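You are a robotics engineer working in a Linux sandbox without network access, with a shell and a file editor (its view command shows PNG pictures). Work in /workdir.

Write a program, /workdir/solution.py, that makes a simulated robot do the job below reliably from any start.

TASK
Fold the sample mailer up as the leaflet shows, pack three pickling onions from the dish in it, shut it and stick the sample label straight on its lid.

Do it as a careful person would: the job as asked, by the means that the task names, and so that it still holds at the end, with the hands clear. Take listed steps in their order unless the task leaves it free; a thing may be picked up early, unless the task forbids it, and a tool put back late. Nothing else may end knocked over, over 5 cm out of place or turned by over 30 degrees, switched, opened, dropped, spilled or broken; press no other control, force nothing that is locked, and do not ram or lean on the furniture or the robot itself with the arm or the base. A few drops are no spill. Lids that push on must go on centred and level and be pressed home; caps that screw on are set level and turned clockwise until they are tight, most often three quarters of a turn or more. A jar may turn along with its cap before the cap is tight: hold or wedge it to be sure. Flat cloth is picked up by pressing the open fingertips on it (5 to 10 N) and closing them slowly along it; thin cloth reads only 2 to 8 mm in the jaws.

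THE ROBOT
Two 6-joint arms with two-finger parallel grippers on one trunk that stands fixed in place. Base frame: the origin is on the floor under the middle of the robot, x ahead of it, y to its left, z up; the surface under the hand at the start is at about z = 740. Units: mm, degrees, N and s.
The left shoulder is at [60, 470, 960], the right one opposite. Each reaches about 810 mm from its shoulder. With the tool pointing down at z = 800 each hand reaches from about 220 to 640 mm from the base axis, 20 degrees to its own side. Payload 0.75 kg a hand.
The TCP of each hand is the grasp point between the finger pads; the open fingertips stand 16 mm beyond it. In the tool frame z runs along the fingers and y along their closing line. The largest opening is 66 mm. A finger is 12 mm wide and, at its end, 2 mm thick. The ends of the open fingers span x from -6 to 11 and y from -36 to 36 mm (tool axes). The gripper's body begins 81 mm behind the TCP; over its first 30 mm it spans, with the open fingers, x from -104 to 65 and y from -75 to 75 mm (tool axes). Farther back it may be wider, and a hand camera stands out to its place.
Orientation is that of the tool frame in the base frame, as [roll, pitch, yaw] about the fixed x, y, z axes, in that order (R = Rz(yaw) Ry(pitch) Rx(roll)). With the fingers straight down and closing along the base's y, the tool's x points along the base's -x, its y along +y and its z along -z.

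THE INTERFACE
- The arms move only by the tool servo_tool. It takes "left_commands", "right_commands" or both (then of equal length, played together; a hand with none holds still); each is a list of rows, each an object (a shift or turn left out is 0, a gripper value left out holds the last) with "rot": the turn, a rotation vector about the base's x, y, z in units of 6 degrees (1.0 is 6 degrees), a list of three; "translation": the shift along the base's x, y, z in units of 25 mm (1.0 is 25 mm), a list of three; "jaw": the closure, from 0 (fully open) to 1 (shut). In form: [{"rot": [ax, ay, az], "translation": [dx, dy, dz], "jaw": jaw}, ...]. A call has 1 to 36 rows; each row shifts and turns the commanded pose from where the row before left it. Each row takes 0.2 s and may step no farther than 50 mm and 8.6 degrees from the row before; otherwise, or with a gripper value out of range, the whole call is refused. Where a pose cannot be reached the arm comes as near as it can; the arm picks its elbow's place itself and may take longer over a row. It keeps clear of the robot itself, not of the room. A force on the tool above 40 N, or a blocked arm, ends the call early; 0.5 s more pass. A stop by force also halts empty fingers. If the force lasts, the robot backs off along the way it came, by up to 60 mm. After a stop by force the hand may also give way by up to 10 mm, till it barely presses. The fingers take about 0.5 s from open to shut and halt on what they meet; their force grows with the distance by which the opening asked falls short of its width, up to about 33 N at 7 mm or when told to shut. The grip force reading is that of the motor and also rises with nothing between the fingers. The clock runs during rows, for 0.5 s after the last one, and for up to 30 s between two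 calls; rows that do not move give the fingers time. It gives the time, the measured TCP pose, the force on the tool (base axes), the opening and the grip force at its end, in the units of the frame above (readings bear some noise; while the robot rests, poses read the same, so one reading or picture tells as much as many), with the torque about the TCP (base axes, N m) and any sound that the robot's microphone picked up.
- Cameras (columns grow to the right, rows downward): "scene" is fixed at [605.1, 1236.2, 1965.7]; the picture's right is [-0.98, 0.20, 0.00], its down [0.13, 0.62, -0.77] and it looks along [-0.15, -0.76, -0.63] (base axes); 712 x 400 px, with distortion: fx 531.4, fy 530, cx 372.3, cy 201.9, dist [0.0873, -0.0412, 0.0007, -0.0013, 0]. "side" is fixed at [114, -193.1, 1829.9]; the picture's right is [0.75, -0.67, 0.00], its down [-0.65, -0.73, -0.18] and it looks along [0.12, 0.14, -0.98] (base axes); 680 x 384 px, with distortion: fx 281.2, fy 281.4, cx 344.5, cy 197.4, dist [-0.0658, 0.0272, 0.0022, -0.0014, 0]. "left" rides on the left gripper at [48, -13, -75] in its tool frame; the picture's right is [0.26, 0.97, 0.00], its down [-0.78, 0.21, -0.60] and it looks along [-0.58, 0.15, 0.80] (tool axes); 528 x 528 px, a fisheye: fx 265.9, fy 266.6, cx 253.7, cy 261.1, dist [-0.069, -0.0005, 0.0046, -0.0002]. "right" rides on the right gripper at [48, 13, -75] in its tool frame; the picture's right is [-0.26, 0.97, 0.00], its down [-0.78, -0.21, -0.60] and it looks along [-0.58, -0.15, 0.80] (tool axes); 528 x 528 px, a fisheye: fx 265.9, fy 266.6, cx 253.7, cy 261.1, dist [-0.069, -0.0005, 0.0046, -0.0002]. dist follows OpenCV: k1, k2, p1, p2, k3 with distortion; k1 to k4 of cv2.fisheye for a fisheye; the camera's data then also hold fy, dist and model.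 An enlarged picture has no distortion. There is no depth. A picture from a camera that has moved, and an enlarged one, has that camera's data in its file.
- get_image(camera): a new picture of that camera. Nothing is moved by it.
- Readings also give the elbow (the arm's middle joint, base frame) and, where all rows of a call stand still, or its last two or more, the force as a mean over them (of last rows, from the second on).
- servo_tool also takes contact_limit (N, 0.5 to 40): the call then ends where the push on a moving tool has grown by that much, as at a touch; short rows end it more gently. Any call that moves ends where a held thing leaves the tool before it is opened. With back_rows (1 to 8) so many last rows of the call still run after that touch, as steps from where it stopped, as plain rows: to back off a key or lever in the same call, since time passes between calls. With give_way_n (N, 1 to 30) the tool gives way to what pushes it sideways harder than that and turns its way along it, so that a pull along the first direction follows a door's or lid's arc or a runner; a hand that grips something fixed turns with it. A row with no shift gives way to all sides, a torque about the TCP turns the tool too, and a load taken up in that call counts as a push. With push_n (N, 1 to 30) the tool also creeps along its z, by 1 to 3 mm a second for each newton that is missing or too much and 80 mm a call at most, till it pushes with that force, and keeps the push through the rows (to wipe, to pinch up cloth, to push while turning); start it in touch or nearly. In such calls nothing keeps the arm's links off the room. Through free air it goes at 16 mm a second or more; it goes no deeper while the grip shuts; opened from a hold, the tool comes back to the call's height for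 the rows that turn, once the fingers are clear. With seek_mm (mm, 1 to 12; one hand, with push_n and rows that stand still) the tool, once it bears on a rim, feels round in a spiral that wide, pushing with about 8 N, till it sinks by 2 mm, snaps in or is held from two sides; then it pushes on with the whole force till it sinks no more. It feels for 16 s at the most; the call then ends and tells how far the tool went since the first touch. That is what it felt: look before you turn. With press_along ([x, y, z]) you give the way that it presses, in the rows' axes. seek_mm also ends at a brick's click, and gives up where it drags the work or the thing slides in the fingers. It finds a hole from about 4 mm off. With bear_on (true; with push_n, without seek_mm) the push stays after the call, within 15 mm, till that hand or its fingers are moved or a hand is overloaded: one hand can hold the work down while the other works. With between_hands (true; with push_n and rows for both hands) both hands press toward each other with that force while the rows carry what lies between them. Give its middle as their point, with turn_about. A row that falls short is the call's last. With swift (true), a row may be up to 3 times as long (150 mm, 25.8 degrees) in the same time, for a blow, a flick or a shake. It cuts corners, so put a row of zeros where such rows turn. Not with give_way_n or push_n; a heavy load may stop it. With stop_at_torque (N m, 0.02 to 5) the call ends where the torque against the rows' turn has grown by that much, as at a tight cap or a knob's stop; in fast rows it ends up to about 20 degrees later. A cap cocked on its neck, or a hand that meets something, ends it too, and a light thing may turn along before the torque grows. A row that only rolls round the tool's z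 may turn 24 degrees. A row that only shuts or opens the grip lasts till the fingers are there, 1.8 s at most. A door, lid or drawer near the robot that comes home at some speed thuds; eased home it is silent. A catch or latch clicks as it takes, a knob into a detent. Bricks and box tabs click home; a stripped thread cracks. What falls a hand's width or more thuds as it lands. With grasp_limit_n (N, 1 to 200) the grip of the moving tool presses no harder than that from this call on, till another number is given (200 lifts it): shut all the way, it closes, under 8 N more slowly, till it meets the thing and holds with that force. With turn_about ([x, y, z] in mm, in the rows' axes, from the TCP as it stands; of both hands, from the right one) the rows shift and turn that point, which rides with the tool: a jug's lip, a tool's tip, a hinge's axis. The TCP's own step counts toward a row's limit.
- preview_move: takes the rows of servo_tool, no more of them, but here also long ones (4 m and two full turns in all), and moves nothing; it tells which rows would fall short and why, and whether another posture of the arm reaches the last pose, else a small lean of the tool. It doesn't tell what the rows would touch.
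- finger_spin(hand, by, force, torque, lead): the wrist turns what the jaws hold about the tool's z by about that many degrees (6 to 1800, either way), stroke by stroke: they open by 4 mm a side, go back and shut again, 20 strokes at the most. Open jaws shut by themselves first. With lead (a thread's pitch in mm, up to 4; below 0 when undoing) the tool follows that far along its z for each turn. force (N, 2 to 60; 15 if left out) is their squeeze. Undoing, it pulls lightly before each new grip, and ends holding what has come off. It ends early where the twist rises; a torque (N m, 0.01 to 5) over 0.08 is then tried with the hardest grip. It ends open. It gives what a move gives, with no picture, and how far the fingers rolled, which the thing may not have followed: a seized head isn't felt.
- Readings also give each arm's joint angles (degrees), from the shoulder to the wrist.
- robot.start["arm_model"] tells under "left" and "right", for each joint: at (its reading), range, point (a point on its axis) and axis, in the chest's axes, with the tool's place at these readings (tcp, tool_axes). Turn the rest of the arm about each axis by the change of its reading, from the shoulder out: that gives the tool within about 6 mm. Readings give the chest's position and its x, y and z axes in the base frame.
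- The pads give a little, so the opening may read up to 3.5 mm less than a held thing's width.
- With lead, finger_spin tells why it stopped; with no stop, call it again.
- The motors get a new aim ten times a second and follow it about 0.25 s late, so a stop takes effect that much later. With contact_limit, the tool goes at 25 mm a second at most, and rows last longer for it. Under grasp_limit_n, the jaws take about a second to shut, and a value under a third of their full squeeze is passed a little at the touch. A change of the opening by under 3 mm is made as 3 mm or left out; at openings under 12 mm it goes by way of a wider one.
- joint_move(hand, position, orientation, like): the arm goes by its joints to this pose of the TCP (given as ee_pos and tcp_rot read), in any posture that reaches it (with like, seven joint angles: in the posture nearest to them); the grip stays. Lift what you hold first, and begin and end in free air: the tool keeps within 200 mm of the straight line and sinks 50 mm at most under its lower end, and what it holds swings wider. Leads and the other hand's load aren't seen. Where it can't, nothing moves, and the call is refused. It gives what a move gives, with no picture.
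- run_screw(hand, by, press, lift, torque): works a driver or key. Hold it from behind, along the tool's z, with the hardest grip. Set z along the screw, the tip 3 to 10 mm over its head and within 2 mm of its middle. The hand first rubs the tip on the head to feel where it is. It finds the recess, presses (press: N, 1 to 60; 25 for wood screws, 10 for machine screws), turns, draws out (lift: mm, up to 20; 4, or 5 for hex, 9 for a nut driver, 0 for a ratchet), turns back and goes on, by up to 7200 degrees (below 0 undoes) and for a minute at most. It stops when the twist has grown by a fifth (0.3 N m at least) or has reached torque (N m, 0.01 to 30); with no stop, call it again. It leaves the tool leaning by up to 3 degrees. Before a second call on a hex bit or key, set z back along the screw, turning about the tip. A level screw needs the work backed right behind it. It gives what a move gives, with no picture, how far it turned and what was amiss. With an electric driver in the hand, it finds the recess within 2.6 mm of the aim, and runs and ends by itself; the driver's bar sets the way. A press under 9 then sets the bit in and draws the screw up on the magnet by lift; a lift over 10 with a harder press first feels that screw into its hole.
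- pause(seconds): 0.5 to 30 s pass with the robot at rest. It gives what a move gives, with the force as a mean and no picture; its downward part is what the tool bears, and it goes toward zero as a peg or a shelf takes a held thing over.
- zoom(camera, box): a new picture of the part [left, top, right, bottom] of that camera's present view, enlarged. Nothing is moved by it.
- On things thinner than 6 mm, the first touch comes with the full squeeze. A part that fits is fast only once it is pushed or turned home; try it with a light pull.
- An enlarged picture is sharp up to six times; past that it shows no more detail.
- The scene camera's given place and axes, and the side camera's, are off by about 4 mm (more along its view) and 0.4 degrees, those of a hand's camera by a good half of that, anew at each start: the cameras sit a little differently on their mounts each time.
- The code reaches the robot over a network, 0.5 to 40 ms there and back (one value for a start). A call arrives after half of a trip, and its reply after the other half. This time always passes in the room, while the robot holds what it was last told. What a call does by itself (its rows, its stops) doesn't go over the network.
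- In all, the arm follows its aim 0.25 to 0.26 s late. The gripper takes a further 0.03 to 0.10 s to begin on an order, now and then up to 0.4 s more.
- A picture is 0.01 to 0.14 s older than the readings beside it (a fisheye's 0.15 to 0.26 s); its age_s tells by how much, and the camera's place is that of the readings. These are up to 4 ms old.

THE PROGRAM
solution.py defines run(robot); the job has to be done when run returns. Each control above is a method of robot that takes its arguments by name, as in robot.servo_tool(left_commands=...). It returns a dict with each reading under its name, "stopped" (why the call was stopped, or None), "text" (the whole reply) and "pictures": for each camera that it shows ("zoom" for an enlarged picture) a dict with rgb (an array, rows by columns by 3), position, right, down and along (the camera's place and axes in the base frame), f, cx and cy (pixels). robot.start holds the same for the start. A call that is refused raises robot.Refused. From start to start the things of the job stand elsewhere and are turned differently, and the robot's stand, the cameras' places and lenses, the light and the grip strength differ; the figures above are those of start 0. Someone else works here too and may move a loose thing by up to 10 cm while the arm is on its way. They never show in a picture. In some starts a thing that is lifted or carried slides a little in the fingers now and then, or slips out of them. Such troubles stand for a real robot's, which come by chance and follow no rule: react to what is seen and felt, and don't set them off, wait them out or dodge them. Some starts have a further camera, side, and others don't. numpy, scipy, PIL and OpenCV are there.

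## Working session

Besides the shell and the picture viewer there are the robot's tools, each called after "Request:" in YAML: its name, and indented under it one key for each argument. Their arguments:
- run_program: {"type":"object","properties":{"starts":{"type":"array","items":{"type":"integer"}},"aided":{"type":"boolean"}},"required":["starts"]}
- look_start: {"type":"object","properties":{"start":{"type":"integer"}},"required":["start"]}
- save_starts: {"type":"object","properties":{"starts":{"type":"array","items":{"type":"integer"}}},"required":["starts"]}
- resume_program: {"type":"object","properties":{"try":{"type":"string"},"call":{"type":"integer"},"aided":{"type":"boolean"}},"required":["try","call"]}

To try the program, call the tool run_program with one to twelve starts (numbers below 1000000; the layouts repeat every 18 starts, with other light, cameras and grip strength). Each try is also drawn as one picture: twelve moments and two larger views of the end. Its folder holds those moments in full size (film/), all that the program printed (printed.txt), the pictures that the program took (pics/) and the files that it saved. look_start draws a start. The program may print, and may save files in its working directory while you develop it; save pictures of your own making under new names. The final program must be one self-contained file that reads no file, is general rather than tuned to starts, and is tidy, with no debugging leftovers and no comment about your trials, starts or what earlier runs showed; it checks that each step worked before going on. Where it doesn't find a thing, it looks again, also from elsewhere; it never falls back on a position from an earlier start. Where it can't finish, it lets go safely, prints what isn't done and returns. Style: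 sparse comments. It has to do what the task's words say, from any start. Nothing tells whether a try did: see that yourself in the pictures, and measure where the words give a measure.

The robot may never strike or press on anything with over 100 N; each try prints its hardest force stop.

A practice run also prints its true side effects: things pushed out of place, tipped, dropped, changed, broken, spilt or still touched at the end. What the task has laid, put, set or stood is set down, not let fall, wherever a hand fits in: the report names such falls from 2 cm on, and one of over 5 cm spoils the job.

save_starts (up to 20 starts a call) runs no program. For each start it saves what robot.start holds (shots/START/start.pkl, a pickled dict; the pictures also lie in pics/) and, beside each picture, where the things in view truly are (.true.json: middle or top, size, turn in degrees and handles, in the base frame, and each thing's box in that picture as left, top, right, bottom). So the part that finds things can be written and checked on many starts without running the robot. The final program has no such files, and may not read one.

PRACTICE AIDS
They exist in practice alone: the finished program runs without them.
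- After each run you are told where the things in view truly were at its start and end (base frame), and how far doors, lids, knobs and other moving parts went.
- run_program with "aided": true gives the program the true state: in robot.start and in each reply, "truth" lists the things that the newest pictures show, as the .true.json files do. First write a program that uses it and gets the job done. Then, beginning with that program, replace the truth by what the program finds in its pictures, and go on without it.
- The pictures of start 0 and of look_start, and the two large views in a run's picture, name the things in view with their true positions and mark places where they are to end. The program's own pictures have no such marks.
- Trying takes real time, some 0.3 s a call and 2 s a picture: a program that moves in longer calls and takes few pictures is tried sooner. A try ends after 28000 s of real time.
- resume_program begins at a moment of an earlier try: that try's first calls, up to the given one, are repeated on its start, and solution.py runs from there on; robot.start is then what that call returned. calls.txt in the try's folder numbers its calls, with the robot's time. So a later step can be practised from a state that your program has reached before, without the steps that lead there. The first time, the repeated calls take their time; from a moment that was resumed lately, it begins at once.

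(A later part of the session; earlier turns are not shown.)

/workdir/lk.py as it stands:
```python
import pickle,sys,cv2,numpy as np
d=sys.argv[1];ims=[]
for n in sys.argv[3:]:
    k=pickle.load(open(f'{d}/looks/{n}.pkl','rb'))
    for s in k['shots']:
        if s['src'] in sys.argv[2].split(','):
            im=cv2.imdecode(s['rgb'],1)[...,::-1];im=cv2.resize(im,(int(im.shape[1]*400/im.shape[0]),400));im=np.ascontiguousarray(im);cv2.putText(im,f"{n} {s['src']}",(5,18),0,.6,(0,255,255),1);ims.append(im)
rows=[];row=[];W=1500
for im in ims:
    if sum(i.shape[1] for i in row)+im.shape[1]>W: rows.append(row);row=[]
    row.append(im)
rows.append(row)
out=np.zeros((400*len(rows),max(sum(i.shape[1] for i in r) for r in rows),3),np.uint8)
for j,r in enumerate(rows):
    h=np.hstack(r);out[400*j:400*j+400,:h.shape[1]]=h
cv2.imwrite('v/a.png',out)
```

View /workdir/v/a.png

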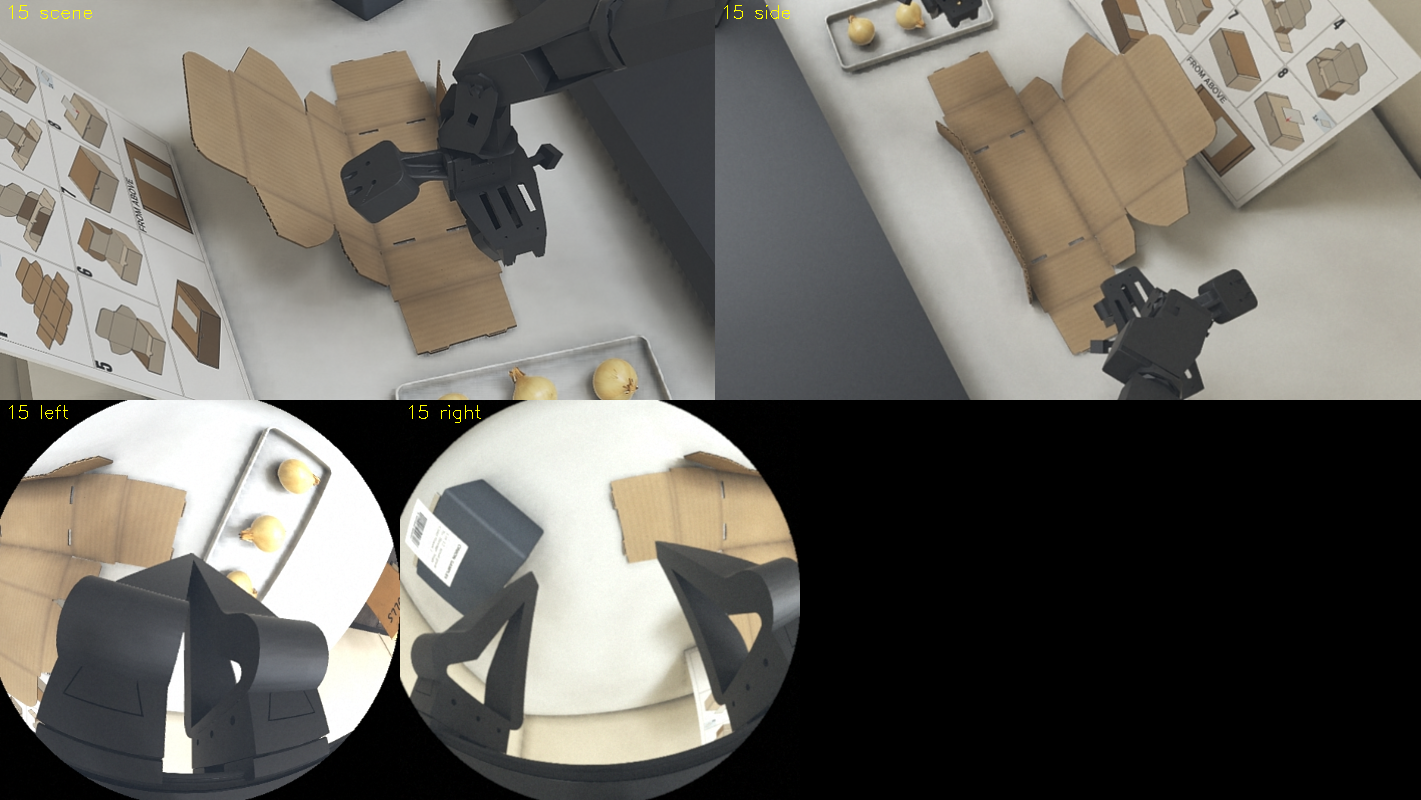

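```bash
cd /workdir; cat src/e_arm.py src/f_rig.py
```

```text
JOINTS = (0, 1, 3, 4, 5, 6)
STIFFNESS = vec(1.3, 4.0, 4.5, 0.7, 2.6, 0.15)  # N m a degree


class FixedCamera:
    """A room camera's error of place and aim."""

    def __init__(self):
        self.errors, self.white = np.zeros(6), None
        self.spread = np.diag(np.repeat([5.0, 0.4], 3) ** 2)

    def state(self):
        return None

    def camera(self, given, state):
        T = shifted(given, self.errors)
        return T, T[:3, 3], np.eye(6)


class Hand:
    """One arm: its readings, its last command, and the model of where it truly is."""

    def __init__(self, name, start):
        self.name, self.side = name, 1 if name == "left" else -1
        model = start["arm_model"][name]
        chest = vec(*start["chest position"])
        self.at = np.array(model["at"])[list(JOINTS)]
        self.range = np.array(model["range"])[list(JOINTS)]
        self.points = np.array(model["point"])[list(JOINTS)] + chest
        self.axes = np.array([unit(model["axis"][j]) for j in JOINTS])
        axes = Rotation.from_matrix(np.array(model["tool_axes"]).T).as_matrix()
        self.home = pose(axes, model["tcp"] + chest)
        self.update(start)
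        self.jaw = 0.0
        # A joint rests short of its command: by its play in the way it last went, and by its sag.
        self.lag = vec(0.18, 0.7, 0.4, 0.16, 0.18, 0.12, 0.66, 0.53, 0.38, 0.38, 0.2, 0.7, 0.4)
        self.lag_spread = np.diag(np.r_[np.zeros(6), 0.03 + 0.12 * self.lag] ** 2)
        self.restart()
        # Joint offsets, then the shift and turn of the camera on its mount.
        self.errors, self.white = np.zeros(12), None
        self.spread = np.diag(vec(0.6, 0.8, 0.8, 2.5, 2.5, 3.5, 2.5, 2.5, 2.5, 0.25, 0.25, 0.25) ** 2)
        self.local = np.zeros(6)

    def update(self, reply):
        n = self.name
        R = Rotation.from_euler("xyz", reply[n + "_tcp_rot"], degrees=True).as_matrix()
        self.read = pose(R, reply[n + "_ee_pos"])
        self.q = np.array(reply[n + "_joint angles"], float)[list(JOINTS)]
        self.force = vec(*reply[n + "_ft_force"])
        self.width = reply[n + "_gripper_width"]

    def restart(self):
        """At the start and after a stop, the command is the one that keeps the arm where it is."""
        self.goal, self.bend, self.lean, self.push = self.q.copy(), np.zeros(6), np.zeros(6), np.zeros(3)
        self.command = self.chain(self.q + self.lag_terms(self.q) @ self.lag)[0]
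        self.lag_spread[:6, :6] += np.diag([2, 2, 3, 0.8, 0.5, 0.2]) ** 2

    def step(self, q, jaw, push):
        """The servo row that brings the arm to these joint angles, pushing with that force."""
        bend = self.deflection(q, push)
        self.lean = np.clip(self.lean + (q + bend - self.goal - self.bend) / 0.15, -1, 1)
        self.goal, self.bend, self.jaw, self.push = q, bend, jaw, push
        d = difference(self.chain(q + bend + self.lag_terms(q) @ self.lag)[0], self.command)
        d /= max(1, np.linalg.norm(d[:3]) / 49, np.linalg.norm(d[3:]) / 8.5)
        self.command = shifted(self.command, d)
        return {"translation": (d[:3] / 25).tolist(), "rot": (d[3:] / 6).tolist(), "jaw": float(jaw)}

    def lag_terms(self, q):
        T, axes, points = self.chain(q)
        weight = T[:3, 3] - 120 * T[:3, 2]
        levers = ((1, (weight - points[1]) / 400), (2, (weight - points[2]) / 300),
                  (1, (points[2] - points[1]) / 300), (3, T[:3, 2]), (4, T[:3, 2]))
        A = np.hstack([np.diag(self.lean), np.zeros((6, 7))])
        for k, (j, lever) in enumerate(levers):
            A[j, 6 + k] = axes[j] @ np.cross(lever, Z)
        for j in (1, 2):
            A[j, 10 + j] = self.lean[j] * (abs(A[j, 5 + j]) - 1)
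        return A

    def learn_lag(self, drift):
        """Refines the lag, and where the command really lies, from a hand at rest in free air."""
        J, P = self.jacobian(self.q)[1], self.lag_spread
        P[:3, :3] += np.eye(3) * drift ** 2
        H = np.hstack([-np.eye(6), J @ self.lag_terms(self.q)])
        H[3:, 3:6] = -self.read[:3, :3]
        noise = J @ np.diag((0.25 + self.lag[:6] * (1 - np.abs(self.lean))) ** 2) @ J.T + 0.01 * np.eye(6)
        gain = P @ H.T @ np.linalg.inv(H @ P @ H.T + noise)
        step = gain @ (difference(self.command, self.read) - H[:, 6:] @ self.lag)
        self.lag_spread = P - gain @ H @ P
        self.lag = self.lag + step[6:]
        self.command = shifted(self.command, np.r_[step[:3], self.read[:3, :3] @ step[3:6]])

    def chain(self, q):
        """Tool pose, and each joint's axis and point, at these joint angles."""
        T, axes, points = np.eye(4), [], []
        turns = Rotation.from_rotvec(self.axes * np.radians(q - self.at)[:, None]).as_matrix()
        for R, a, p in zip(turns, self.axes, self.points):
            axes.append(T[:3, :3] @ a)
            points.append(apply(T, p))
            T = T @ pose(R, p - R @ p)
        return T @ self.home, np.array(axes), np.array(points)

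    def jacobian(self, q):
        T, axes, points = self.chain(q)
        return T, np.vstack([np.radians(np.cross(axes, T[:3, 3] - points)).T, axes.T])

    def state(self):
        return self.q.copy(), self.read.copy()

    def corrected(self, q, read):
        return self.chain(q + self.errors[:6])[0] @ inv(self.chain(q)[0]) @ read

    def camera(self, given, state):
        """True camera pose, the TCP, and how both change with each calibration error."""
        tool = self.corrected(*state)
        T = tool @ shifted(np.eye(4), self.errors[6:]) @ inv(state[1]) @ given
        J = self.jacobian(state[0] + self.errors[:6])[1]
        return T, tool[:3, 3], np.hstack([J, np.kron(np.eye(2), tool[:3, :3])])

    @property
    def T(self):
        """Where the tool truly is."""
        return shifted(self.corrected(self.q, self.read), self.local)

    @property
    def aimed(self):
        """Where the tool is meant to be."""
        return shifted(self.chain(self.goal + self.errors[:6])[0], self.local)

    def deflection(self, q, force):
        return np.degrees(self.jacobian(q)[1][:3].T @ force) / 1000 / STIFFNESS

    def solve(self, target, q, offset=0.0):
        """Joint angles near q that give this pose, and by how much they miss it."""
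        scale = vec(1, 1, 1, 3, 3, 3)
        for _ in range(30):
            T, J = self.jacobian(q)
            e = difference(target, T) * scale
            if np.abs(e).max() < 0.05:
                break
            J = J * scale[:, None]
            step = np.linalg.solve(J.T @ J + 0.01 * np.eye(6), J.T @ e)
            q = np.clip(q + step / max(1, np.abs(step).max() / 15), *(self.range.T + [[3], [-3]] + offset))
        return q, np.abs(e).max()

    def posture(self, target):
        """Joint angles for a pose, with the elbow up and the wrist bent down."""
        for roll in (0, 110, -110):
            q, miss = self.solve(shifted(target, -self.local), vec(40, 20, 80, 0, 70, roll), self.errors[:6])
            if miss < 1.5 and q[4] > 0:
                return q - self.errors[:6]
        raise OutOfReach(f"the {self.name} hand can't reach {np.round(target[:3, 3])}")

    def rows_between(self, a, b):
        poses = [self.chain(q)[0] for q in np.linspace(a, b, 7)]
        d = np.array([difference(A, B) for A, B in zip(poses, poses[1:])]) * 6
        return int(max(*np.linalg.norm(d[:, :3], axis=1) / 32, *np.linalg.norm(d[:, 3:], axis=1) / 7.5)) + 1

    def route(self, end, jaw, things):
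        """Postures by way of which the gripper gets to `end` well clear of these points."""
        def room(q):
            return clearance(self.chain(q + self.errors[:6])[0], min(jaw, self.jaw), things)

        nodes = [self.goal, end]
        stops = [self.posture(pose(aim(-Z, -X), vec(1, self.side, 1) * at))[:3]
                 for at in ((330, 260, 900), (290, 150, 900), (330, 330, 980), (300, 60, 960), (420, 300, 900))]
        for q in nodes[:2]:
            T = self.chain(q)[0]
            aside = [self.solve(shifted(T, d), q) for d in (45 * Z, 100 * Z, -60 * T[:3, 2], 70 * self.side * Y)]
            nodes += [p for p, miss in aside if miss < 1.5] + [np.r_[stop, q[3:]] for stop in stops]
        need = [min(25, room(q) - 2) for q in nodes[:2]] + [25] * len(nodes)
        cost = np.array([[3 + np.abs((a - b) * (1, 1, 1, 0.5, 0.5, 0.5)).max() for b in nodes] for a in nodes])
        checked = set()
        while True:
            towards, path = dijkstra(cost, indices=1, return_predecessors=True)[1], [0]
            while path[-1] != 1:
                path.append(towards[path[-1]])
            legs = {(min(leg), max(leg)) for leg in zip(path, path[1:])} - checked
            if not legs:
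                return [nodes[k] for k in path[1:]]
            for i, j in legs:
                least = min(room(q) for q in np.linspace(nodes[i], nodes[j], 2 * self.rows_between(nodes[i], nodes[j]) + 1))
                cost[i, j] = cost[j, i] = cost[i, j] + 3 * max(0, min(need[i], need[j]) - least) ** 2 + 1e4 * (least <= 0)
            checked |= legs


def hull(jaw):
    """The gripper as boxes in its tool frame: rail, camera, motor, wrist and three parts of the fingers."""
    half = 33 * (1 - jaw)
    return np.array([[(-25, -77, -112), (25, 77, -82)], [(40, -25, -100), (65, 25, -75)],
                     [(-104, -27, -150), (-30, 27, -105)], [(-35, -35, -235), (35, 35, -112)],
                     [(-27, -half - 38, -82), (31, half + 38, -45)], [(-20, -half - 25, -45), (24, half + 25, -15)],
                     [(-12, -half - 13, -15), (16, half + 13, 16)]], float)


def box_points(low, high, step=22):
    axes = [np.linspace(a, b, int((b - a) / step) + 2) for a, b in zip(low, high)]
    grid = np.stack(np.meshgrid(*axes), -1).reshape(-1, 3)
    return grid[np.any((grid == low) | (grid == high), 1)]


def clearance(T, jaw, points):
    """How near a gripper at this pose comes to the points or the table."""
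    boxes = hull(jaw)
    q = apply(inv(T), points[np.linalg.norm(points - apply(T, -100 * Z), axis=1) < 200])[:, None]
    gaps = np.linalg.norm(np.maximum(np.maximum(boxes[:, 0] - q, q - boxes[:, 1]), 0), axis=2)
    return min(gaps.min(initial=50), T[2, 3] + (boxes * T[2, :3]).min(1).sum(1).min() - TABLE)


def difference(A, B):
    return np.r_[A[:3, 3] - B[:3, 3], rotvec(A[:3, :3] @ B[:3, :3].T)]


def shifted(T, d):
    d = np.asarray(d, float)
    R = T[:3, :3] if len(d) == 3 else from_rotvec(d[3:]) @ T[:3, :3]
    return pose(R, T[:3, 3] + d[:3])


def between(A, B, t):
    return shifted(A, difference(B, A) * t)


class Rig:
    """Both arms and the cameras; poses given to it are true ones in the base frame."""

    def __init__(self, robot):
        self.robot = robot
        self.left, self.right = Hand("left", robot.start), Hand("right", robot.start)
        self.hands = (self.left, self.right)
        self.fixed = {n: View(p) for n, p in robot.start["pictures"].items() if n not in ("left", "right")}
        self.sources = {"left": self.left, "right": self.right, **{name: FixedCamera() for name in self.fixed}}
        self.reply, self.clicks = robot.start, 0

    def take(self, reply):
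        self.reply = reply
        heard(reply)
        self.clicks += str(reply.get("heard")).count("click")
        for hand in self.hands:
            hand.update(reply)
        return reply

    def wait(self, seconds=0.5):
        self.take(self.robot.pause(seconds=seconds))

    def shot(self, camera, box=None):
        if box is None:
            picture = seen(self.robot.get_image(camera=camera))["pictures"][camera]
        else:
            picture = seen(self.robot.zoom(camera=camera, box=[int(b) for b in box]))["pictures"]["zoom"]
        source = self.sources[camera]
        return Shot(picture, source, (0.8, 0.2) if source in self.hands else (0.3, 0.02))

    def close_ups(self, points, margin):
        """What each room camera shows of these points and that many mm around them."""
        shots = []
        for name, view in self.fixed.items():
            uv, size = view.project(points), view.rgb.shape[1::-1]
            pad = margin * view.f[0] / np.linalg.norm(points.mean(0) - view.T[:3, 3])
            low, high = np.clip([uv.min(0) - pad, uv.max(0) + pad], 0, size)
            if min(high - low) > 20:
                shots.append(self.shot(name, [*low, *high]))
        return shots

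    def plan(self, paths, speed, spin):
        """Joint angles, jaw values and pushes, row by row, for paths played in step."""
        rows = {hand: [] for hand in paths}
        q = {h: h.goal + h.errors[:6] for h in paths}
        here = {h: (h.aimed, h.jaw, h.push) for h in paths}
        for k in range(max(len(path) for path in paths.values())):
            goal = {}
            for hand, path in paths.items():
                step = path[min(k, len(path) - 1)]
                step = step if isinstance(step, tuple) else (step,)
                goal[hand] = [old if new is None else new for new, old in zip(step + (None, None), here[hand])]
            count = 1
            for hand in paths:
                d = difference(goal[hand][0], here[hand][0])
                count = max(count, np.linalg.norm(d[:3]) / speed, np.linalg.norm(d[3:]) / spin,
                            np.linalg.norm(goal[hand][2] - here[hand][2]) / 4)
            count = int(np.ceil(count - 1e-3))
            for hand in paths:
                (A, _, a), (B, jaw, b) = here[hand], goal[hand]
                for t in np.arange(1, count + 1) / count:
                    target = shifted(between(A, B, t), -hand.local)
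                    q[hand], miss = hand.solve(target, q[hand], hand.errors[:6])
                    if miss > 1.5:
                        raise OutOfReach(f"the {hand.name} hand can't reach {np.round(target[:3, 3])} ({np.round(q[hand])})")
                    rows[hand].append((q[hand] - hand.errors[:6], jaw, a + (b - a) * t))
            here = goal
        return rows

    def play(self, rows, **options):
        while count := min(36, len(next(iter(rows.values())))):
            commands = {hand.name + "_commands": [hand.step(*row) for row in path[:count]] for hand, path in rows.items()}
            stopped = self.take(self.robot.servo_tool(**commands, **options))["stopped"]
            if stopped:
                log("STOP", stopped[:70])
                rows = {h: rows.get(h) or [(h.goal, h.jaw, h.push)] * len(next(iter(rows.values()))) for h in self.hands}
                for hand in self.hands:
                    hand.restart()
                row = re.search(r"row (\d+).*held thing", stopped)
                if not row:
                    return stopped
                count = int(row[1]) - 1 if int(row[1]) > 1 else 0
            rows = {hand: path[count:] for hand, path in rows.items()}
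        return None

    def move(self, paths, speed=30, spin=7, **options):
        """paths: hand -> poses, or (pose, jaw, push) with None for no change. Tells why it was stopped, if it was."""
        holders = {h: h.push for h in self.hands if h not in paths and h.push.any()}
        stopped = self.play(self.plan(paths, speed, spin), **options)
        if stopped and holders:
            self.play(self.plan({h: [(h.aimed, None, 0.7 * push)] for h, push in holders.items()}, speed, spin))
        return stopped

    def swing(self, hand, postures, jaw):
        """Takes a hand through these joint angles, so that the wrist rolls the way it can."""
        rows = [(q, jaw, np.zeros(3)) for a, b in zip([hand.goal] + postures, postures)
                for q in np.linspace(a, b, hand.rows_between(a, b) + 1)[1:]]
        if stopped := self.play({hand: rows}):
            raise Failed(f"a hand met something on its way: {stopped}")

    def fly(self, paths, speed=30, spin=7, within=None):
        """A move through free air; with a tolerance, the hands are then trimmed to it."""
        rows = self.plan(paths, speed, spin)
        stopped = self.play({hand: path + path[-1:] for hand, path in rows.items()})
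        for attempt in range(5):
            if stopped:
                raise Failed(f"a hand met something on its way: {stopped}")
            for hand in rows:
                hand.learn_lag(0.2 if attempt == 0 else 1.0)
            rows = {h: [(h.goal, h.jaw, h.push)] * 2 for h in rows
                    if within and attempt < 4 and np.linalg.norm(difference(h.aimed, h.T)[:3]) > within}
            if not rows:
                return
            for hand in rows:
                off = hand.goal - hand.q
                hand.lean = np.where(np.abs(off) > 0.12, np.sign(off), hand.lean)
            stopped = self.play(rows)
```

```bash
cd /workdir; cat src/a_head.py src/d_things.py; cat env.py | head -70; grep -h "attempt.*front=" runs/122_*/log.txt | grep -v "outer" | grep "frontearR=.*~.*frontearL\|frontearL=.*~.*frontearR=.*~" | sed 's/.*sup//' | head -20
```

```text
"""Fold the sample mailer, pack three onions in it, shut it and label it."""
import re
from contextlib import suppress
from functools import partial

import cv2
import numpy as np
from scipy import ndimage
from scipy.optimize import least_squares
from scipy.sparse.csgraph import dijkstra
from scipy.spatial.transform import Rotation, Slerp

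TABLE = 740.0
X, Y, Z = np.eye(3)


class Failed(Exception):
    pass


class OutOfReach(Failed):
    pass


class Moved(Failed):
    pass


def vec(*a):
    return np.array(a, float)


def unit(v):
    v = np.asarray(v, float)
    return v / np.linalg.norm(v)


def turn(axis, degrees):
    return Rotation.from_rotvec(unit(axis) * np.radians(degrees)).as_matrix()


def rotvec(R):
    return np.degrees(Rotation.from_matrix(R).as_rotvec())


def from_rotvec(v):
    return Rotation.from_rotvec(np.radians(v)).as_matrix()


def pose(R=np.eye(3), p=(0, 0, 0)):
    T = np.eye(4)
    T[:3, :3], T[:3, 3] = R, p
    return T


def apply(T, P):
    return np.asarray(P, float) @ T[:3, :3].T + T[:3, 3]


def inv(T):
    return pose(T[:3, :3].T, -T[:3, :3].T @ T[:3, 3])


def wrap(a):
    return (a + 180) % 360 - 180


def sin(a):
    return np.sin(np.radians(a))


def cos(a):
    return np.cos(np.radians(a))


def aim(z, x):
    """Tool axes with the fingers along z and the camera's side toward x."""
    z = unit(z)
    x = unit(x - np.dot(x, z) * z)
    return np.column_stack([x, np.cross(z, x), z])



def level_grid(low, high, z, step):
    grid = np.mgrid[low[0]:high[0]:step, low[1]:high[1]:step].transpose(1, 2, 0)
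    return np.dstack([grid, np.full(grid.shape[:2], z)])


def onion_colour(shot, mailer):
    """Where a picture is yellower than the mailer's card."""
    uv = shot.project(mailer.points())[None]
    hues = sample(shot.hue, uv)[shot.inside(uv) & (sample(shot.card, uv) > 0.5)]
    hue = np.median(hues) if len(hues) > 40 else 0.55
    return shot.card * np.clip((shot.hue - hue - 0.04) / 0.06, 0, 1) * np.clip((shot.light - 0.2) / 0.15, 0, 1)


def find_onions(shots, mailer):
    """The middles of the onions in view, the surest first."""
    grid = level_grid((130, -440), (660, 600), TABLE + 23, 2.0)
    onion, table = np.zeros((2, *grid.shape[:2]))
    for shot in shots:
        uv = shot.project(grid)
        weight = shot.inside(uv) * (1 if shot.fisheye else 0.4)
        onion += weight * sample(onion_colour(shot, mailer), uv)
        table += weight * sample(shot.clear, uv)
    mask = onion / (onion + 2 * table + 0.1)
    r = 2 * np.hypot(*np.mgrid[-20:21, -20:21])
    disc, ring = r < 19, (r > 28) & (r < 40)
    score, found = cv2.filter2D(mask, -1, disc / disc.sum() - ring / ring.sum()), []
    while score.max() > 0.3:
        middle = grid[np.unravel_index(score.argmax(), score.shape)]
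        score[np.linalg.norm(grid - middle, axis=2) < 34] = 0
        for _ in range(3):
            near = mask * (np.linalg.norm(grid - middle, axis=2) < 23)
            middle = np.tensordot(near, grid) / near.sum()
        found.append(middle)
    return found


FEEDER_TOP = TABLE + 75


def label_frame(place, z=FEEDER_TOP):
    """x runs along the label from its free end, y across it; the origin is its middle."""
    return pose(turn(Z, place[2]), (*place[:2], z))


def spot_label(shots):
    """Roughly where a white label lies on its dark feeder: x, y and heading."""
    grid = level_grid((120, -600), (560, -180), FEEDER_TOP, 3.0)
    cells = np.mgrid[-110:111:3, -110:111:3, 0:1].reshape(3, -1).T
    maps = []
    for shot in shots:
        uv = shot.project(grid)
        light, shown = sample(shot.light, uv), shot.inside(uv)
        maps.append(np.where(shown, np.clip(light / np.percentile(light[shown], 85), 0.4, 0.8) * 5 - 3, 0))
    best = (0.45, None)
    for heading in range(-60, 61, 6):
        a, b, _ = (cells @ turn(Z, heading)).T.reshape(3, 74, 74)
        white = (np.abs(a) < 42) & (np.abs(b) < 27)
        dark = (a > -15) & (a < 90) & (np.abs(b) < 55) & ((a > 48) | (np.abs(b) > 33))
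        score = sum(np.maximum(np.minimum(cv2.filter2D(m, -1, white / white.sum()), cv2.filter2D(m, -1, -1.0 * dark / dark.sum())), 0)
                    for m in maps)
        if score.max() > best[0]:
            best = score.max(), vec(*grid[np.unravel_index(score.argmax(), score.shape)][:2], heading)
    return best[1]


def fit_label(shots, place, z=FEEDER_TOP, reach=12):
    """The place near this one at which the label's outline parts white from darker ground, and how clearly it does."""
    along, across = np.arange(-42, 43, 3.0), np.arange(-27, 28, 3.0)
    rim = np.array([(a, 30 * s, 0, 0, s, 0) for a in along for s in (1, -1)] + [(45 * s, b, 0, s, 0, 0) for b in across for s in (1, -1)])
    for step, width in ((reach / 4, 3.0), (1.0, 1.5), (0.3, 1.0)):
        offsets = np.mgrid[-4:5, -4:5, -4:5].reshape(3, -1).T * (step, step, min(step, 2.0))
        frames = np.array([label_frame(place + d, z) for d in offsets])
        inner, outer = (np.einsum("kij,nj->kni", frames[:, :3, :3], rim[:, :3] + k * rim[:, 3:]) + frames[:, None, :3, 3]
                        for k in (-width, width))
        score = 0
        for shot in shots:
            a, b, blue = shot.project(inner), shot.project(outer), shot.colour[..., 2]
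            score = score + np.mean(np.clip(sample(blue, a) - sample(blue, b), -0.1, 0.4) * shot.inside(b), 1)
        place = place + offsets[score.argmax()]
    return place, score.max() / 0.4
"""kinematic dry run of the stages from scratch: python3 env.py stage x,y,yaw ... (LIM=n prints clearances)"""
import sys,os,pickle,traceback,numpy as np,clr
import solution as S
from solution import *
START=pickle.load(open('/workdir/shots/7/start.pkl','rb'))
class Rob:
    start=START
    def get_image(self,**k): return {'truth':[]}
PTS=[];NOTE={};B=[];LAST={};LIM=float(os.environ.get('LIM',-99));ENV=os.environ.get('ENV')
SYNC=dict(back=45,tuck=78,wingR=12,outerL=30,outerR=30,innerL=30,innerR=30,tilt=17)
def play(self,rows,**o):
    b=B[0];n=len(next(iter(rows.values())));M=b.mailer;worst={}
    def note(k,d): worst[k]=min(worst.get(k,999),d)
    for h,p in rows.items():
        Q=np.array([h.goal]+[r[0] for r in p])
        NOTE['q6']=min(NOTE.get('q6',99),np.abs(Q[:,4]).min())
    if LIM>-99: C=clr.cloud([M.angles]);C=(apply(M.T,C[0]),C[1])
    for k in sorted(set(list(range(0,n,2))+[n-1])):
        for h,p in rows.items(): h.goal,h.jaw,h.push=p[k];h.q=h.goal.copy();h.read=h.chain(h.q)[0];h.width=66*(1-h.jaw)
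        for h in self.hands:
            A=apply(h.T,clr.body(h.width)[3]);c=h.name[0]+':'
            note(c+'platform',np.maximum(A[:,0]-178,np.maximum(A[:,2]-850,805-A[:,2])).min());NOTE['plat']=min(NOTE.get('plat',99),worst[c+'platform'])
            if ENV: PTS.append(apply(inv(M.T),A[A[:,2]<TABLE+90]))
            if LIM>-99:
                d,part,i=clr.dist(h.T,h.width,C[0],0,4)
                if part: note(c+part+'-'+C[1][i],d-1.5)
                note(c+'table',apply(h.T,clr.body(h.width)[4])[:,2].min()-743)
        if LIM>-99: note('hands',clr.dist(self.left.T,self.left.width,A[::2])[0]-15)
    bad=[f'{k} {d:.0f}' for k,d in worst.items() if d<min(LIM,LAST.get(k,99)-2)];LAST.clear();LAST.update(worst)
    if bad:
        st=[f for f in traceback.extract_stack() if f.filename.endswith('solution.py')]
        print('  !','>'.join(f.name for f in st[1:] if f.name not in('fly','move','swing','travel')),', '.join(bad))
def look(b,**k):
    b.rig.reply={**b.rig.reply}
    b.mailer.angles.update({n:v for n,v in SYNC.items() if n in k and b.mailer.angles[n]<v});return 0
S.Bench.look=look;S.Rig.play=play;S.Rig.wait=lambda *a:None;S.Hand.learn_lag=lambda *a:None;S.Bench.bring=lambda *a:None
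S.Bench.lane=lambda b,s:(b.mailer.place,0);S.Rig.shot=lambda *a:None;S.Packer.onions=lambda *a:([],[]);S.fit_label=lambda s,p,*a,**k:(p,1)
S.Bench.touch=lambda self,goals,force,gap=6:(self.rig.move({h:[(T,None,-force*Z)] for h,T in goals.items()}),[0]*len(goals))[1]
for n in('log','snap','rep','where','keep','label_state','mark'): setattr(S,n,lambda *a,**k:None)
def bench(place,angles):
    g=Rig(Rob());b=Job(g,Mailer(*place,angles));B[:]=[b]
    for s in(1,-1):
        h=b.hand(s);h.goal=h.q=h.posture(b.tool(s,vec(250,-25,130),Z));h.read=h.chain(h.q)[0]
    PTS.clear();NOTE.clear();LAST.clear();return b
W=dict(back=85,front=85,wingR=12);E_=dict(W,frontearL=84,frontearR=84,backearL=84,backearR=84)
SL=dict(E_,outerL=90,topL=81,innerL=99);TR=dict(SL,outerR=90,topR=81,innerR=99);FL=dict(TR,wingL=90,wingR=90,tuck=80);SH=dict(FL,lid=90,back=90,tuck=90)
def s_put(b):
    Hand.width=property(lambda s:40,lambda s,v:0)
    try:
        for p in((-46,20),(46,20),(0,-22),(0,20),(-46,-18),(46,-18)): print(p) if LIM>-99 else 0;b.put(-1,*p)
        b.count(3)
    finally: del Hand.width
def s_lid(b):
    Hand.width=property(lambda s:7,lambda s,v:0)
    try: b.fold_flaps()
    finally: del Hand.width
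def s_lay(b): b.lay_label();b.park(1,-1,height=120);b.label_on_lid();b.smooth_label(17,0)
STAGES=dict(carryF=(lambda b:(b.carry(b.mailer.place),b.let_go()),FL),back=(Job.raise_back,{}),front=(Job.raise_front,dict(back=62,wingR=12)),front2=(Job.raise_front,dict(back=62,wingR=12,front=78)),square=(Job.square_back,dict(W,back=58)),
 earsL=(lambda b:b.ears(-1),W),earsR=(lambda b:b.ears(1),dict(W,frontearL=84,backearL=84)),sideL=(lambda b:b.side_wall(-1),dict(E_,front=70,back=78)),sideR=(lambda b:b.side_wall(1),SL),
 curlL=(lambda b:b.side_wall(-1),dict(E_,front=88,back=88,outerL=51,topL=30,innerL=75)),curlR=(lambda b:b.side_wall(1),dict(SL,front=88,back=88,outerR=51,topR=30,innerR=75)),put=(s_put,TR),lid=(s_lid,TR),lid2=(s_lid,dict(TR,tuck=78,wingL=92,wingR=20)),shut=(Job.lower_lid,FL),lay=(s_lay,SH))
def trial(name,place):
    f,a=STAGES[name];b=bench(place,a)
    try: f(b);b.withdraw()
    except Failed as e:
        tb=[t.name for t in traceback.extract_tb(sys.exc_info()[2])][1:];tb=[t for t in tb if t!='<lambda>']
        return 'X'+tb[1][:9]+('L' if 'left' in str(e) else 'R')
    return '%d/%d'%(NOTE['plat'],NOTE['q6'])
def envelope():
    P=np.vstack(PTS)
    for s in(-1,1):
 591 front=97/nan~5 back=51/nan~0 frontearR=-5/-16~8 frontearL=-33/-19~4
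 477 front=97/nan~4 back=78/nan~0 frontearR=-4/-16 backearL=88/nan~2 frontearL=-1/nan~2
 486 front=100/nan~7 back=78/nan~0 frontearR=-3/-16 backearL=85/nan~2 frontearL=-1/nan~2
 487 front=105/nan~6 back=78/nan~0 frontearR=-2/-16 backearL=85/nan~2 frontearL=-1/nan~2
 604 front=77/nan~1 back=50/nan~0 frontearR=-9/-8~1 frontearL=-9/-8~2
 716 front=89/nan~1 back=51/nan~0 frontearR=-25/-25~2 frontearL=-27/-27~2
 708 front=86/nan~1 back=50/nan~1 frontearR=-22/-19~2 frontearL=-22/-21~2
 639 front=81/nan~1 back=51/nan~0 frontearR=-18/-17~1 frontearL=-19/-18~1
 729 front=89/nan~1 back=51/nan~0 frontearR=-25/-25~1 frontearL=-30/-28~1
 555 front=83/nan~1 back=51/nan~0 frontearR=-17/-17~1 frontearL=-20/-19~1
 620 front=89/nan~1 back=51/nan~0 frontearR=-24/-24~2 frontearL=-27/-27~2
 552 front=77/nan~1 back=50/nan~0 frontearR=-11/-10~1 frontearL=-11/-10~2
 553 front=88/nan~1 back=50/nan~0 frontearR=-22/-23~2 frontearL=-26/-26~2
 539 front=96/nan~7 back=51/nan~0 frontearR=-17/-14~3 frontearL=-1/-16~2
 475 front=86/nan~1 back=51/nan~0 frontearR=-21/-20~2 frontearL=-25/-22~2
 450 front=89/nan~2 back=51/nan~1 frontearR=-23/-19~2 frontearL=-25/-21~2
 664 front=86/nan~1 back=52/nan~0 frontearR=-21/-20~1 frontearL=-24/-23~1
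 689 front=82/nan~1 back=50/nan~0 frontearR=-17/-16~1 frontearL=-18/-17~1
 759 front=89/nan~1 back=50/nan~0 frontearR=-25/-25~1 frontearL=-28/-27~1
 561 front=77/nan~1 back=51/nan~1 frontearR=-8/-8~2 frontearL=-9/-8~2
```

```bash
cd /workdir; for n in 116 109 122; do grep "^down\|^arc" runs/122_start$n/log.txt | cut -c1-90; done; python3 lk.py runs/122_start114 scene,side,left,right 78; grep -n "TROUBLE\|STOP\|GAVE" runs/122_start{109,115,116,118,120,122}/log.txt | cut -c1-200
```

```text
down l1 t113 b90 f89 w91 w104 at [380, -32, -91] 
arc 0 [-2.3 -3.9  0.3] l5 t115 b90 f89 w91 w103 at [385, -32, -91] 
arc 15 [-0.8  1.5  4.1] l13 t115 b91 f90 w91 w103 at [385, -33, -91] 
arc 30 [-0.3  2.4  6.9] l26 t113 b91 f90 w91 w103 at [383, -34, -92] 
arc 45 [-1.7  1.7  8.6] l41 t113 b91 f90 w91 w103 at [384, -33, -92] 
arc 56 [-3.8 -3.2  1.8] l57 t111 b91 f90 w91 w103 at [384, -33, -92] 
arc 66 [-4.3 -2.4  2.8] l65 t106 b91 f90 w91 w103 at [385, -33, -92] 
arc 68 [-2.   1.6  5.9] l64 t105 b91 f90 w91 w103 at [385, -33, -92] 
arc 72 [-1.1  2.4  7.1] l67 t105 b91 f89 w91 w103 at [381, -34, -92] 
arc 82 [-1.1  2.5  3.1] l80 t98 b91 f89 w91 w103 at [381, -35, -92] 
arc 91 [-1.3  2.7  2.6] l89 t90 b91 f89 w91 w103 at [381, -35, -92] 
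arc 95 [-2.1  2.9  5.7] l91 t88 b91 f89 w91 w102 at [381, -34, -92] 
down l-1 t112 b90 f89 w93 w104 at [376, -30, -92] 
arc 0 [-1.3 -0.3  1.4] l4 t115 b90 f89 w93 w103 at [382, -30, -91] 
arc 15 [1.3 4.7 4.2] l13 t115 b91 f90 w93 w103 at [381, -32, -91] 
arc 30 [0.8 5.8 7.9] l26 t113 b91 f90 w93 w103 at [380, -31, -92] 
arc 45 [-0.5  3.4  8.3] l41 t112 b91 f90 w93 w103 at [380, -31, -92] 
arc 56 [-2.3 -0.8  2.8] l56 t109 b91 f90 w93 w103 at [381, -30, -91] 
arc 66 [-2.2 -1.7  1.8] l66 t105 b91 f90 w93 w103 at [381, -30, -91] 
arc 68 [-0.8  4.   5.8] l64 t105 b91 f90 w93 w103 at [382, -31, -91] 
arc 72 [-1.6  5.6  8.3] l66 t105 b91 f89 w93 w103 at [379, -30, -92] 
arc 82 [-2.   3.8  1.7] l81 t98 b91 f89 w93 w103 at [378, -30, -92] 
arc 91 [-1.7  3.   1.8] l90 t90 b91 f89 w93 w103 at [378, -30, -92] 
arc 95 [-3.3  4.1  5.7] l91 t88 b91 f89 w93 w103 at [379, -29, -92] 
down l0 t112 b90 f89 w92 w104 at [380, -28, -91] 
arc 0 [-0.5 -0.3  1.1] l3 t115 b90 f89 w92 w104 at [386, -28, -90] 
arc 15 [0.9 1.3 4.3] l13 t115 b91 f90 w92 w103 at [386, -28, -90] 
arc 30 [2.2 4.6 7.3] l25 t114 b91 f90 w92 w103 at [384, -29, -91] 
arc 45 [-0.6  1.6  6.5] l42 t114 b91 f90 w91 w103 at [384, -27, -91] 
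arc 56 [-1.9 -2.4  1.3] l56 t111 b91 f90 w91 w103 at [385, -27, -91] 
arc 66 [-2.3 -3.3  0.9] l66 t106 b91 f90 w91 w103 at [385, -26, -91] 
arc 68 [-1.9  0.6  5.2] l65 t105 b91 f90 w91 w103 at [384, -26, -91] 
arc 72 [-0.7  0.   5.3] l68 t104 b91 f90 w91 w103 at [380, -28, -92] 
arc 82 [-1.1  1.   2.6] l80 t98 b91 f90 w91 w103 at [381, -28, -92] 
arc 91 [-1.1  1.1  3.1] l89 t91 b91 f89 w91 w103 at [381, -28, -92] 
arc 95 [-2.1  1.6  5.5] l91 t88 b91 f89 w91 w103 at [381, -27, -92] 
runs/122_start109/log.txt:63:STOP stopped in row 20 (left hand): the force on the tool passed its limit 
runs/122_start109/log.txt:206:TROUBLE the top of a side wall won't bend side_wall>roll>raise_strip
runs/122_start109/log.txt:218:STOP stopped in row 6 (left hand): the held thing left the tool; the comman
runs/122_start115/log.txt:168:STOP stopped in row 6 (left hand): the held thing left the tool; the comman
runs/122_start116/log.txt:167:STOP stopped in row 6 (left hand): the held thing left the tool; the comman
runs/122_start120/log.txt:154:STOP stopped in row 6 (left hand): the held thing left the tool; the comman
runs/122_start120/log.txt:203:TROUBLE the top of a side wall won't bend side_wall>roll>raise_strip
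runs/122_start120/log.txt:210:STOP stopped in row 9 (right hand): the held thing left the tool; the comma
runs/122_start120/log.txt:220:STOP stopped in row 4 (right hand): the held thing left the tool; the comma
runs/122_start120/log.txt:238:STOP stopped in row 8 (right hand): the held thing left the tool; the comma
runs/122_start120/log.txt:261:TROUBLE the left hand can't reach [ 378. -129.  853.] pack_one>put>go>travel>cross>posture
runs/122_start122/log.txt:174:STOP stopped in row 3 (right hand): the force on the tool passed its limit 
runs/122_start122/log.txt:232:STOP stopped in row 6 (right hand): the held thing left the tool; the comma
runs/122_start122/log.txt:329:TROUBLE a hand felt no surface under it place_label>take_label>land>touch
```

View /workdir/v/a.png

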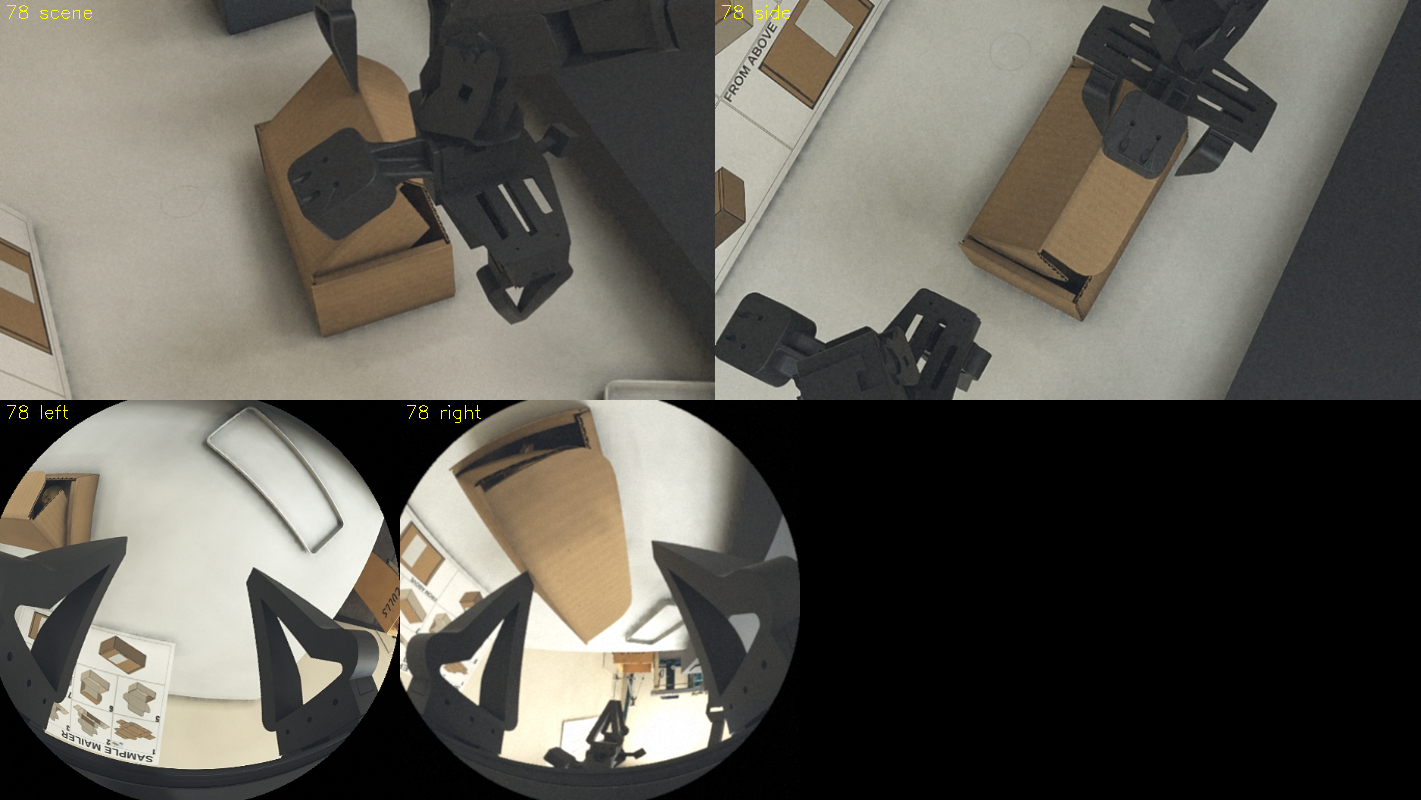

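```bash
cd /workdir; sed -n '166,182p;320,350p' runs/122_start122/log.txt | cut -c1-200; sed -n '255,275p' runs/122_start120/log.txt | cut -c1-160; sed -n 58,66p runs/122_start109/log.txt | cut -c1-160
```

```text
look37 confirm [381  12 -91] err [0.  1.2 0.4] sup 472
   touch right [6.6 1.7 0.8 0.8] xy [1.7 1.8] [-5.6 -6.8  8.3]
   touch press 10 [(array([ 5.2,  7.1, 13.6]), np.float64(0.3))]
   touch press 14 [(array([ 4.7,  6.1, 18.9]), np.float64(0.3))]
   touch press 18 [(array([ 3.7,  5.7, 22.4]), np.float64(0.2))]
   touch left [7.3 2.5 0.8 0.7] xy [1.2 0.5] [-8.5  6.7 14.3]
   touch press 4 [(array([ 0.7,  0.3, 11.3]), np.float64(0.0))]
    edge err [-5.4  2.3 -0.4] w 66.0 g 0.9 [382, 12, 741, -91, 0] 
STOP stopped in row 3 (right hand): the force on the tool passed its limit 
    seat err [-8.8  2.9 -0.8] w 41.0 g 2.5 [383, 10, 741, -91, 0] 
    top 38 True err [-10.4   3.2  -3.3] w 38.4 g 4.8 [383, 10, 741, -91, 0] innerL=16 topL=14
    top err [-3.  -1.1 -3.1] w 3.6 g 10.4 [383, 10, 741, -91, 0] innerL=63 topL=14 outerL=13
look38 loosen [383  11 -91] err [ 0.3  1.2 -0.1] sup 376 topL=8/0~5 innerL=20/28~6
swept o72 t7 i44 at [383, 10, -91] 
look39 loosen [384  12 -91] err [ 0.6  2.  -0.1] sup 437 front=72/74~1 back=81/81~0 outerL=32/nan~1 topL=8/2 innerL=19/28~3
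nudged 88 f84 b81 at [383, 10, -91] hands 38
nudged 88 f84 b89 at [383, 10, -91] l:cam-innerL 0 r:cam-lid 8
arc 82 [-1.1  1.   2.6] l80 t98 b91 f90 w91 w103 at [381, -28, -92] 
arc 91 [-1.1  1.1  3.1] l89 t91 b91 f89 w91 w103 at [381, -28, -92] 
arc 95 [-2.1  1.6  5.5] l91 t88 b91 f89 w91 w103 at [381, -27, -92] 
look60 attempt [381 -25 -92] err [0.5 1.5 0.5] sup 448 lid=94/nan~2 topR=85/94 innerR=92/86 topL=63/90 frontearL=84/90 wingL=112/91
== 15 place_label
saved s15 t 1212.3
bring shut [380. -34. -90.] [ 8. 10.  4.]
label [ 352.8 -229.3    3.3] 0.3
label [ 350.  -220.     4.1] 0.2
TROUBLE a hand felt no surface under it place_label>take_label>land>touch
look61 withdraw [382 -26 -92] err [0.5 1.  0.4] sup 607 topR=85/94 innerR=93/86 wingR=96/103 topL=63/90 frontearL=84/90 wingL=112/91
look62 attempt [381 -25 -92] err [0.5 1.6 0.5] sup 463 topR=85/94 innerR=93/86 wingR=96/103 topL=63/90 frontearL=84/90 wingL=112/91
== 16 place_label
saved s16 t 1241.3
bring shut [380. -34. -90.] [ 8. 10.  4.]
label [ 324.3 -319.     3.4] 0.8
label [ 324.8 -320.2    3.6] 0.7
   touch right [ 6.6  1.9 -0.4 -0.9 -1.1] xy [ 0.3 -1.7] [-5.6 -1.9 17.9]
   touch press 3 [(array([ 1.7,  0.9, -0.3]), np.float64(-0.1))]
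  label curl [-2.  -2.7 -1.5] 66.0 [(array([ 3.1, -1. , 13. ]), -91, 0, [815.0, 840.0])] 
  label off [-0.9 -1.6 -0.9] 0.2 [(array([50.2, -2. , 84. ]), -91, 83, [855.0, 944.0])] 
look63 lay_label [381 -26 -91] err [0.2 1.  0.6] sup 352 topR=85/94 innerR=93/86 wingR=96/103 topL=64/90 frontearL=84/90 wingL=112/91
  label lay [1.6 0.9 0.7] 0.2 [(array([17.8, 10.2, 79. ]), -1, 3, [807.0, 831.0])] 
   touch left [9.5 3.2 3.5] xy [-0.  -2.1] [-4.3  5.   6. ]
   touch press 6 [(array([ 4.4, -4.2, 10.1]), np.float64(0.4))]
  label pulled [ 1.6 -0.4 -0.8] 19.6 [(array([18. ,  3.2, 67. ]), -1, 2, [805.0, 808.0])] 
look64 place_label [379 -26 -92] err [0.2 3.3 0.3] sup 525 topR=85/94 innerR=93/86 topL=64/90 frontearL=84/90 wingL=112/91
on lid [15.5  6.7  0. ] 1.0
look65 attempt [379 -27 -92] err [0.3 1.7 0.3] sup 505 topR=85/94 innerR=93/86 wingR=96/103 topL=64/90 frontearL=84/90 wingL=112/91
== 17 press_label
saved s17 t 1322.2
bring box [372. -34. -90.] [8. 8. 4.]
onions [array([264.6, 336.5, 763. ]), array([335.8, 309.7, 763. ])]
onion [335.8 309.7 763. ] [335.9 308.7 763. ] [[392.0, 19.0, 763.0], [337.0, 317.0, 765.0], [265.0, 341.0, 763.0]]
grip 38.9 7.6 [0.4 2.6 0.9]
look49 put [368 -81 -99] err [-0.2 -3.6 -0.3] sup 366 outerR=86/49 topR=56/-2 innerR=0/7 topL=6/90
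set [-1.1 -0.9  1.1]  at [368, -77, -99] 
TROUBLE the left hand can't reach [ 378. -129.  853.] pack_one>put>go>travel>cross>posture
look50 withdraw [368 -80 -99] err [-0.5 -2.9 -0.2] sup 380 outerR=87/47 topR=56/-2 innerR=0/7
look51 attempt [368 -81 -99] err [-0.  -4.3 -0.2] sup 321 outerR=87/47 topR=56/-2 innerR=0/7 topL=6/90
== 12 pack_one
saved s12 t 1033.9
bring box [372. -34. -90.] [8. 8. 4.]
look52 confirm [368 -80 -99] err [ 0.  -3.3 -0.2] sup 349 topR=56/-2 innerR=0/7 topL=6/90 backearL=82/90
look53 bring [370 -35 -90] err [-1.4 -3.4 -0. ] sup 319 outerR=86/47 topR=56/-2 innerR=0/7 topL=6/88
bring box [372. -34. -90.] [8. 8. 4.]
onions [array([264.4, 336.4, 763. ]), array([335.4, 305.5, 763. ])]
onion [335.4 305.5 763. ] [335.6 305.5 763. ] [[395.0, 34.0, 763.0], [337.0, 313.0, 765.0], [265.0, 341.0, 763.0]]
grip 38.3 7.3 [ 0.3  0.9 -1.7]
look54 put [372 -47 -96] err [0.8 8.6 0.4] sup 143 outerR=86/47 topR=56/-2 innerR=0/7 topL=6/88
look55 put [370 -58 -96] err [-0.5 -2.5 -0.3] sup 339 outerR=86/46 topR=56/-2 innerR=0/7
look56 put [371 -59 -96] err [-0.5 -2.7 -0.4] sup 324 outerR=86/46 topR=56/-2 innerR=0/7
   touch left [17.9 14.8 10.2 10.4] xy [ 0.7 -1. ] [0.1 1.6 2.5]
   touch press 10 [(array([-0.9, -1.3, 10.5]), np.float64(6.4))]
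   touch press 14 [(array([-6. ,  7.9, 22.7]), np.float64(2.2))]
pressed f8 b51 frontearR18 at [383, -9, -89] r:table 11
look16 lift_front [385  -8 -89] err [2.4 0.5 0.2] sup 386 front=16/8~2 back=46/51~0 frontearR=21/18~5
STOP stopped in row 20 (left hand): the force on the tool passed its limit 
   touch bear 150 147.5 19.5
   touch bear 153 150.0 22.2
   touch bear 156 152.0 23.6
```

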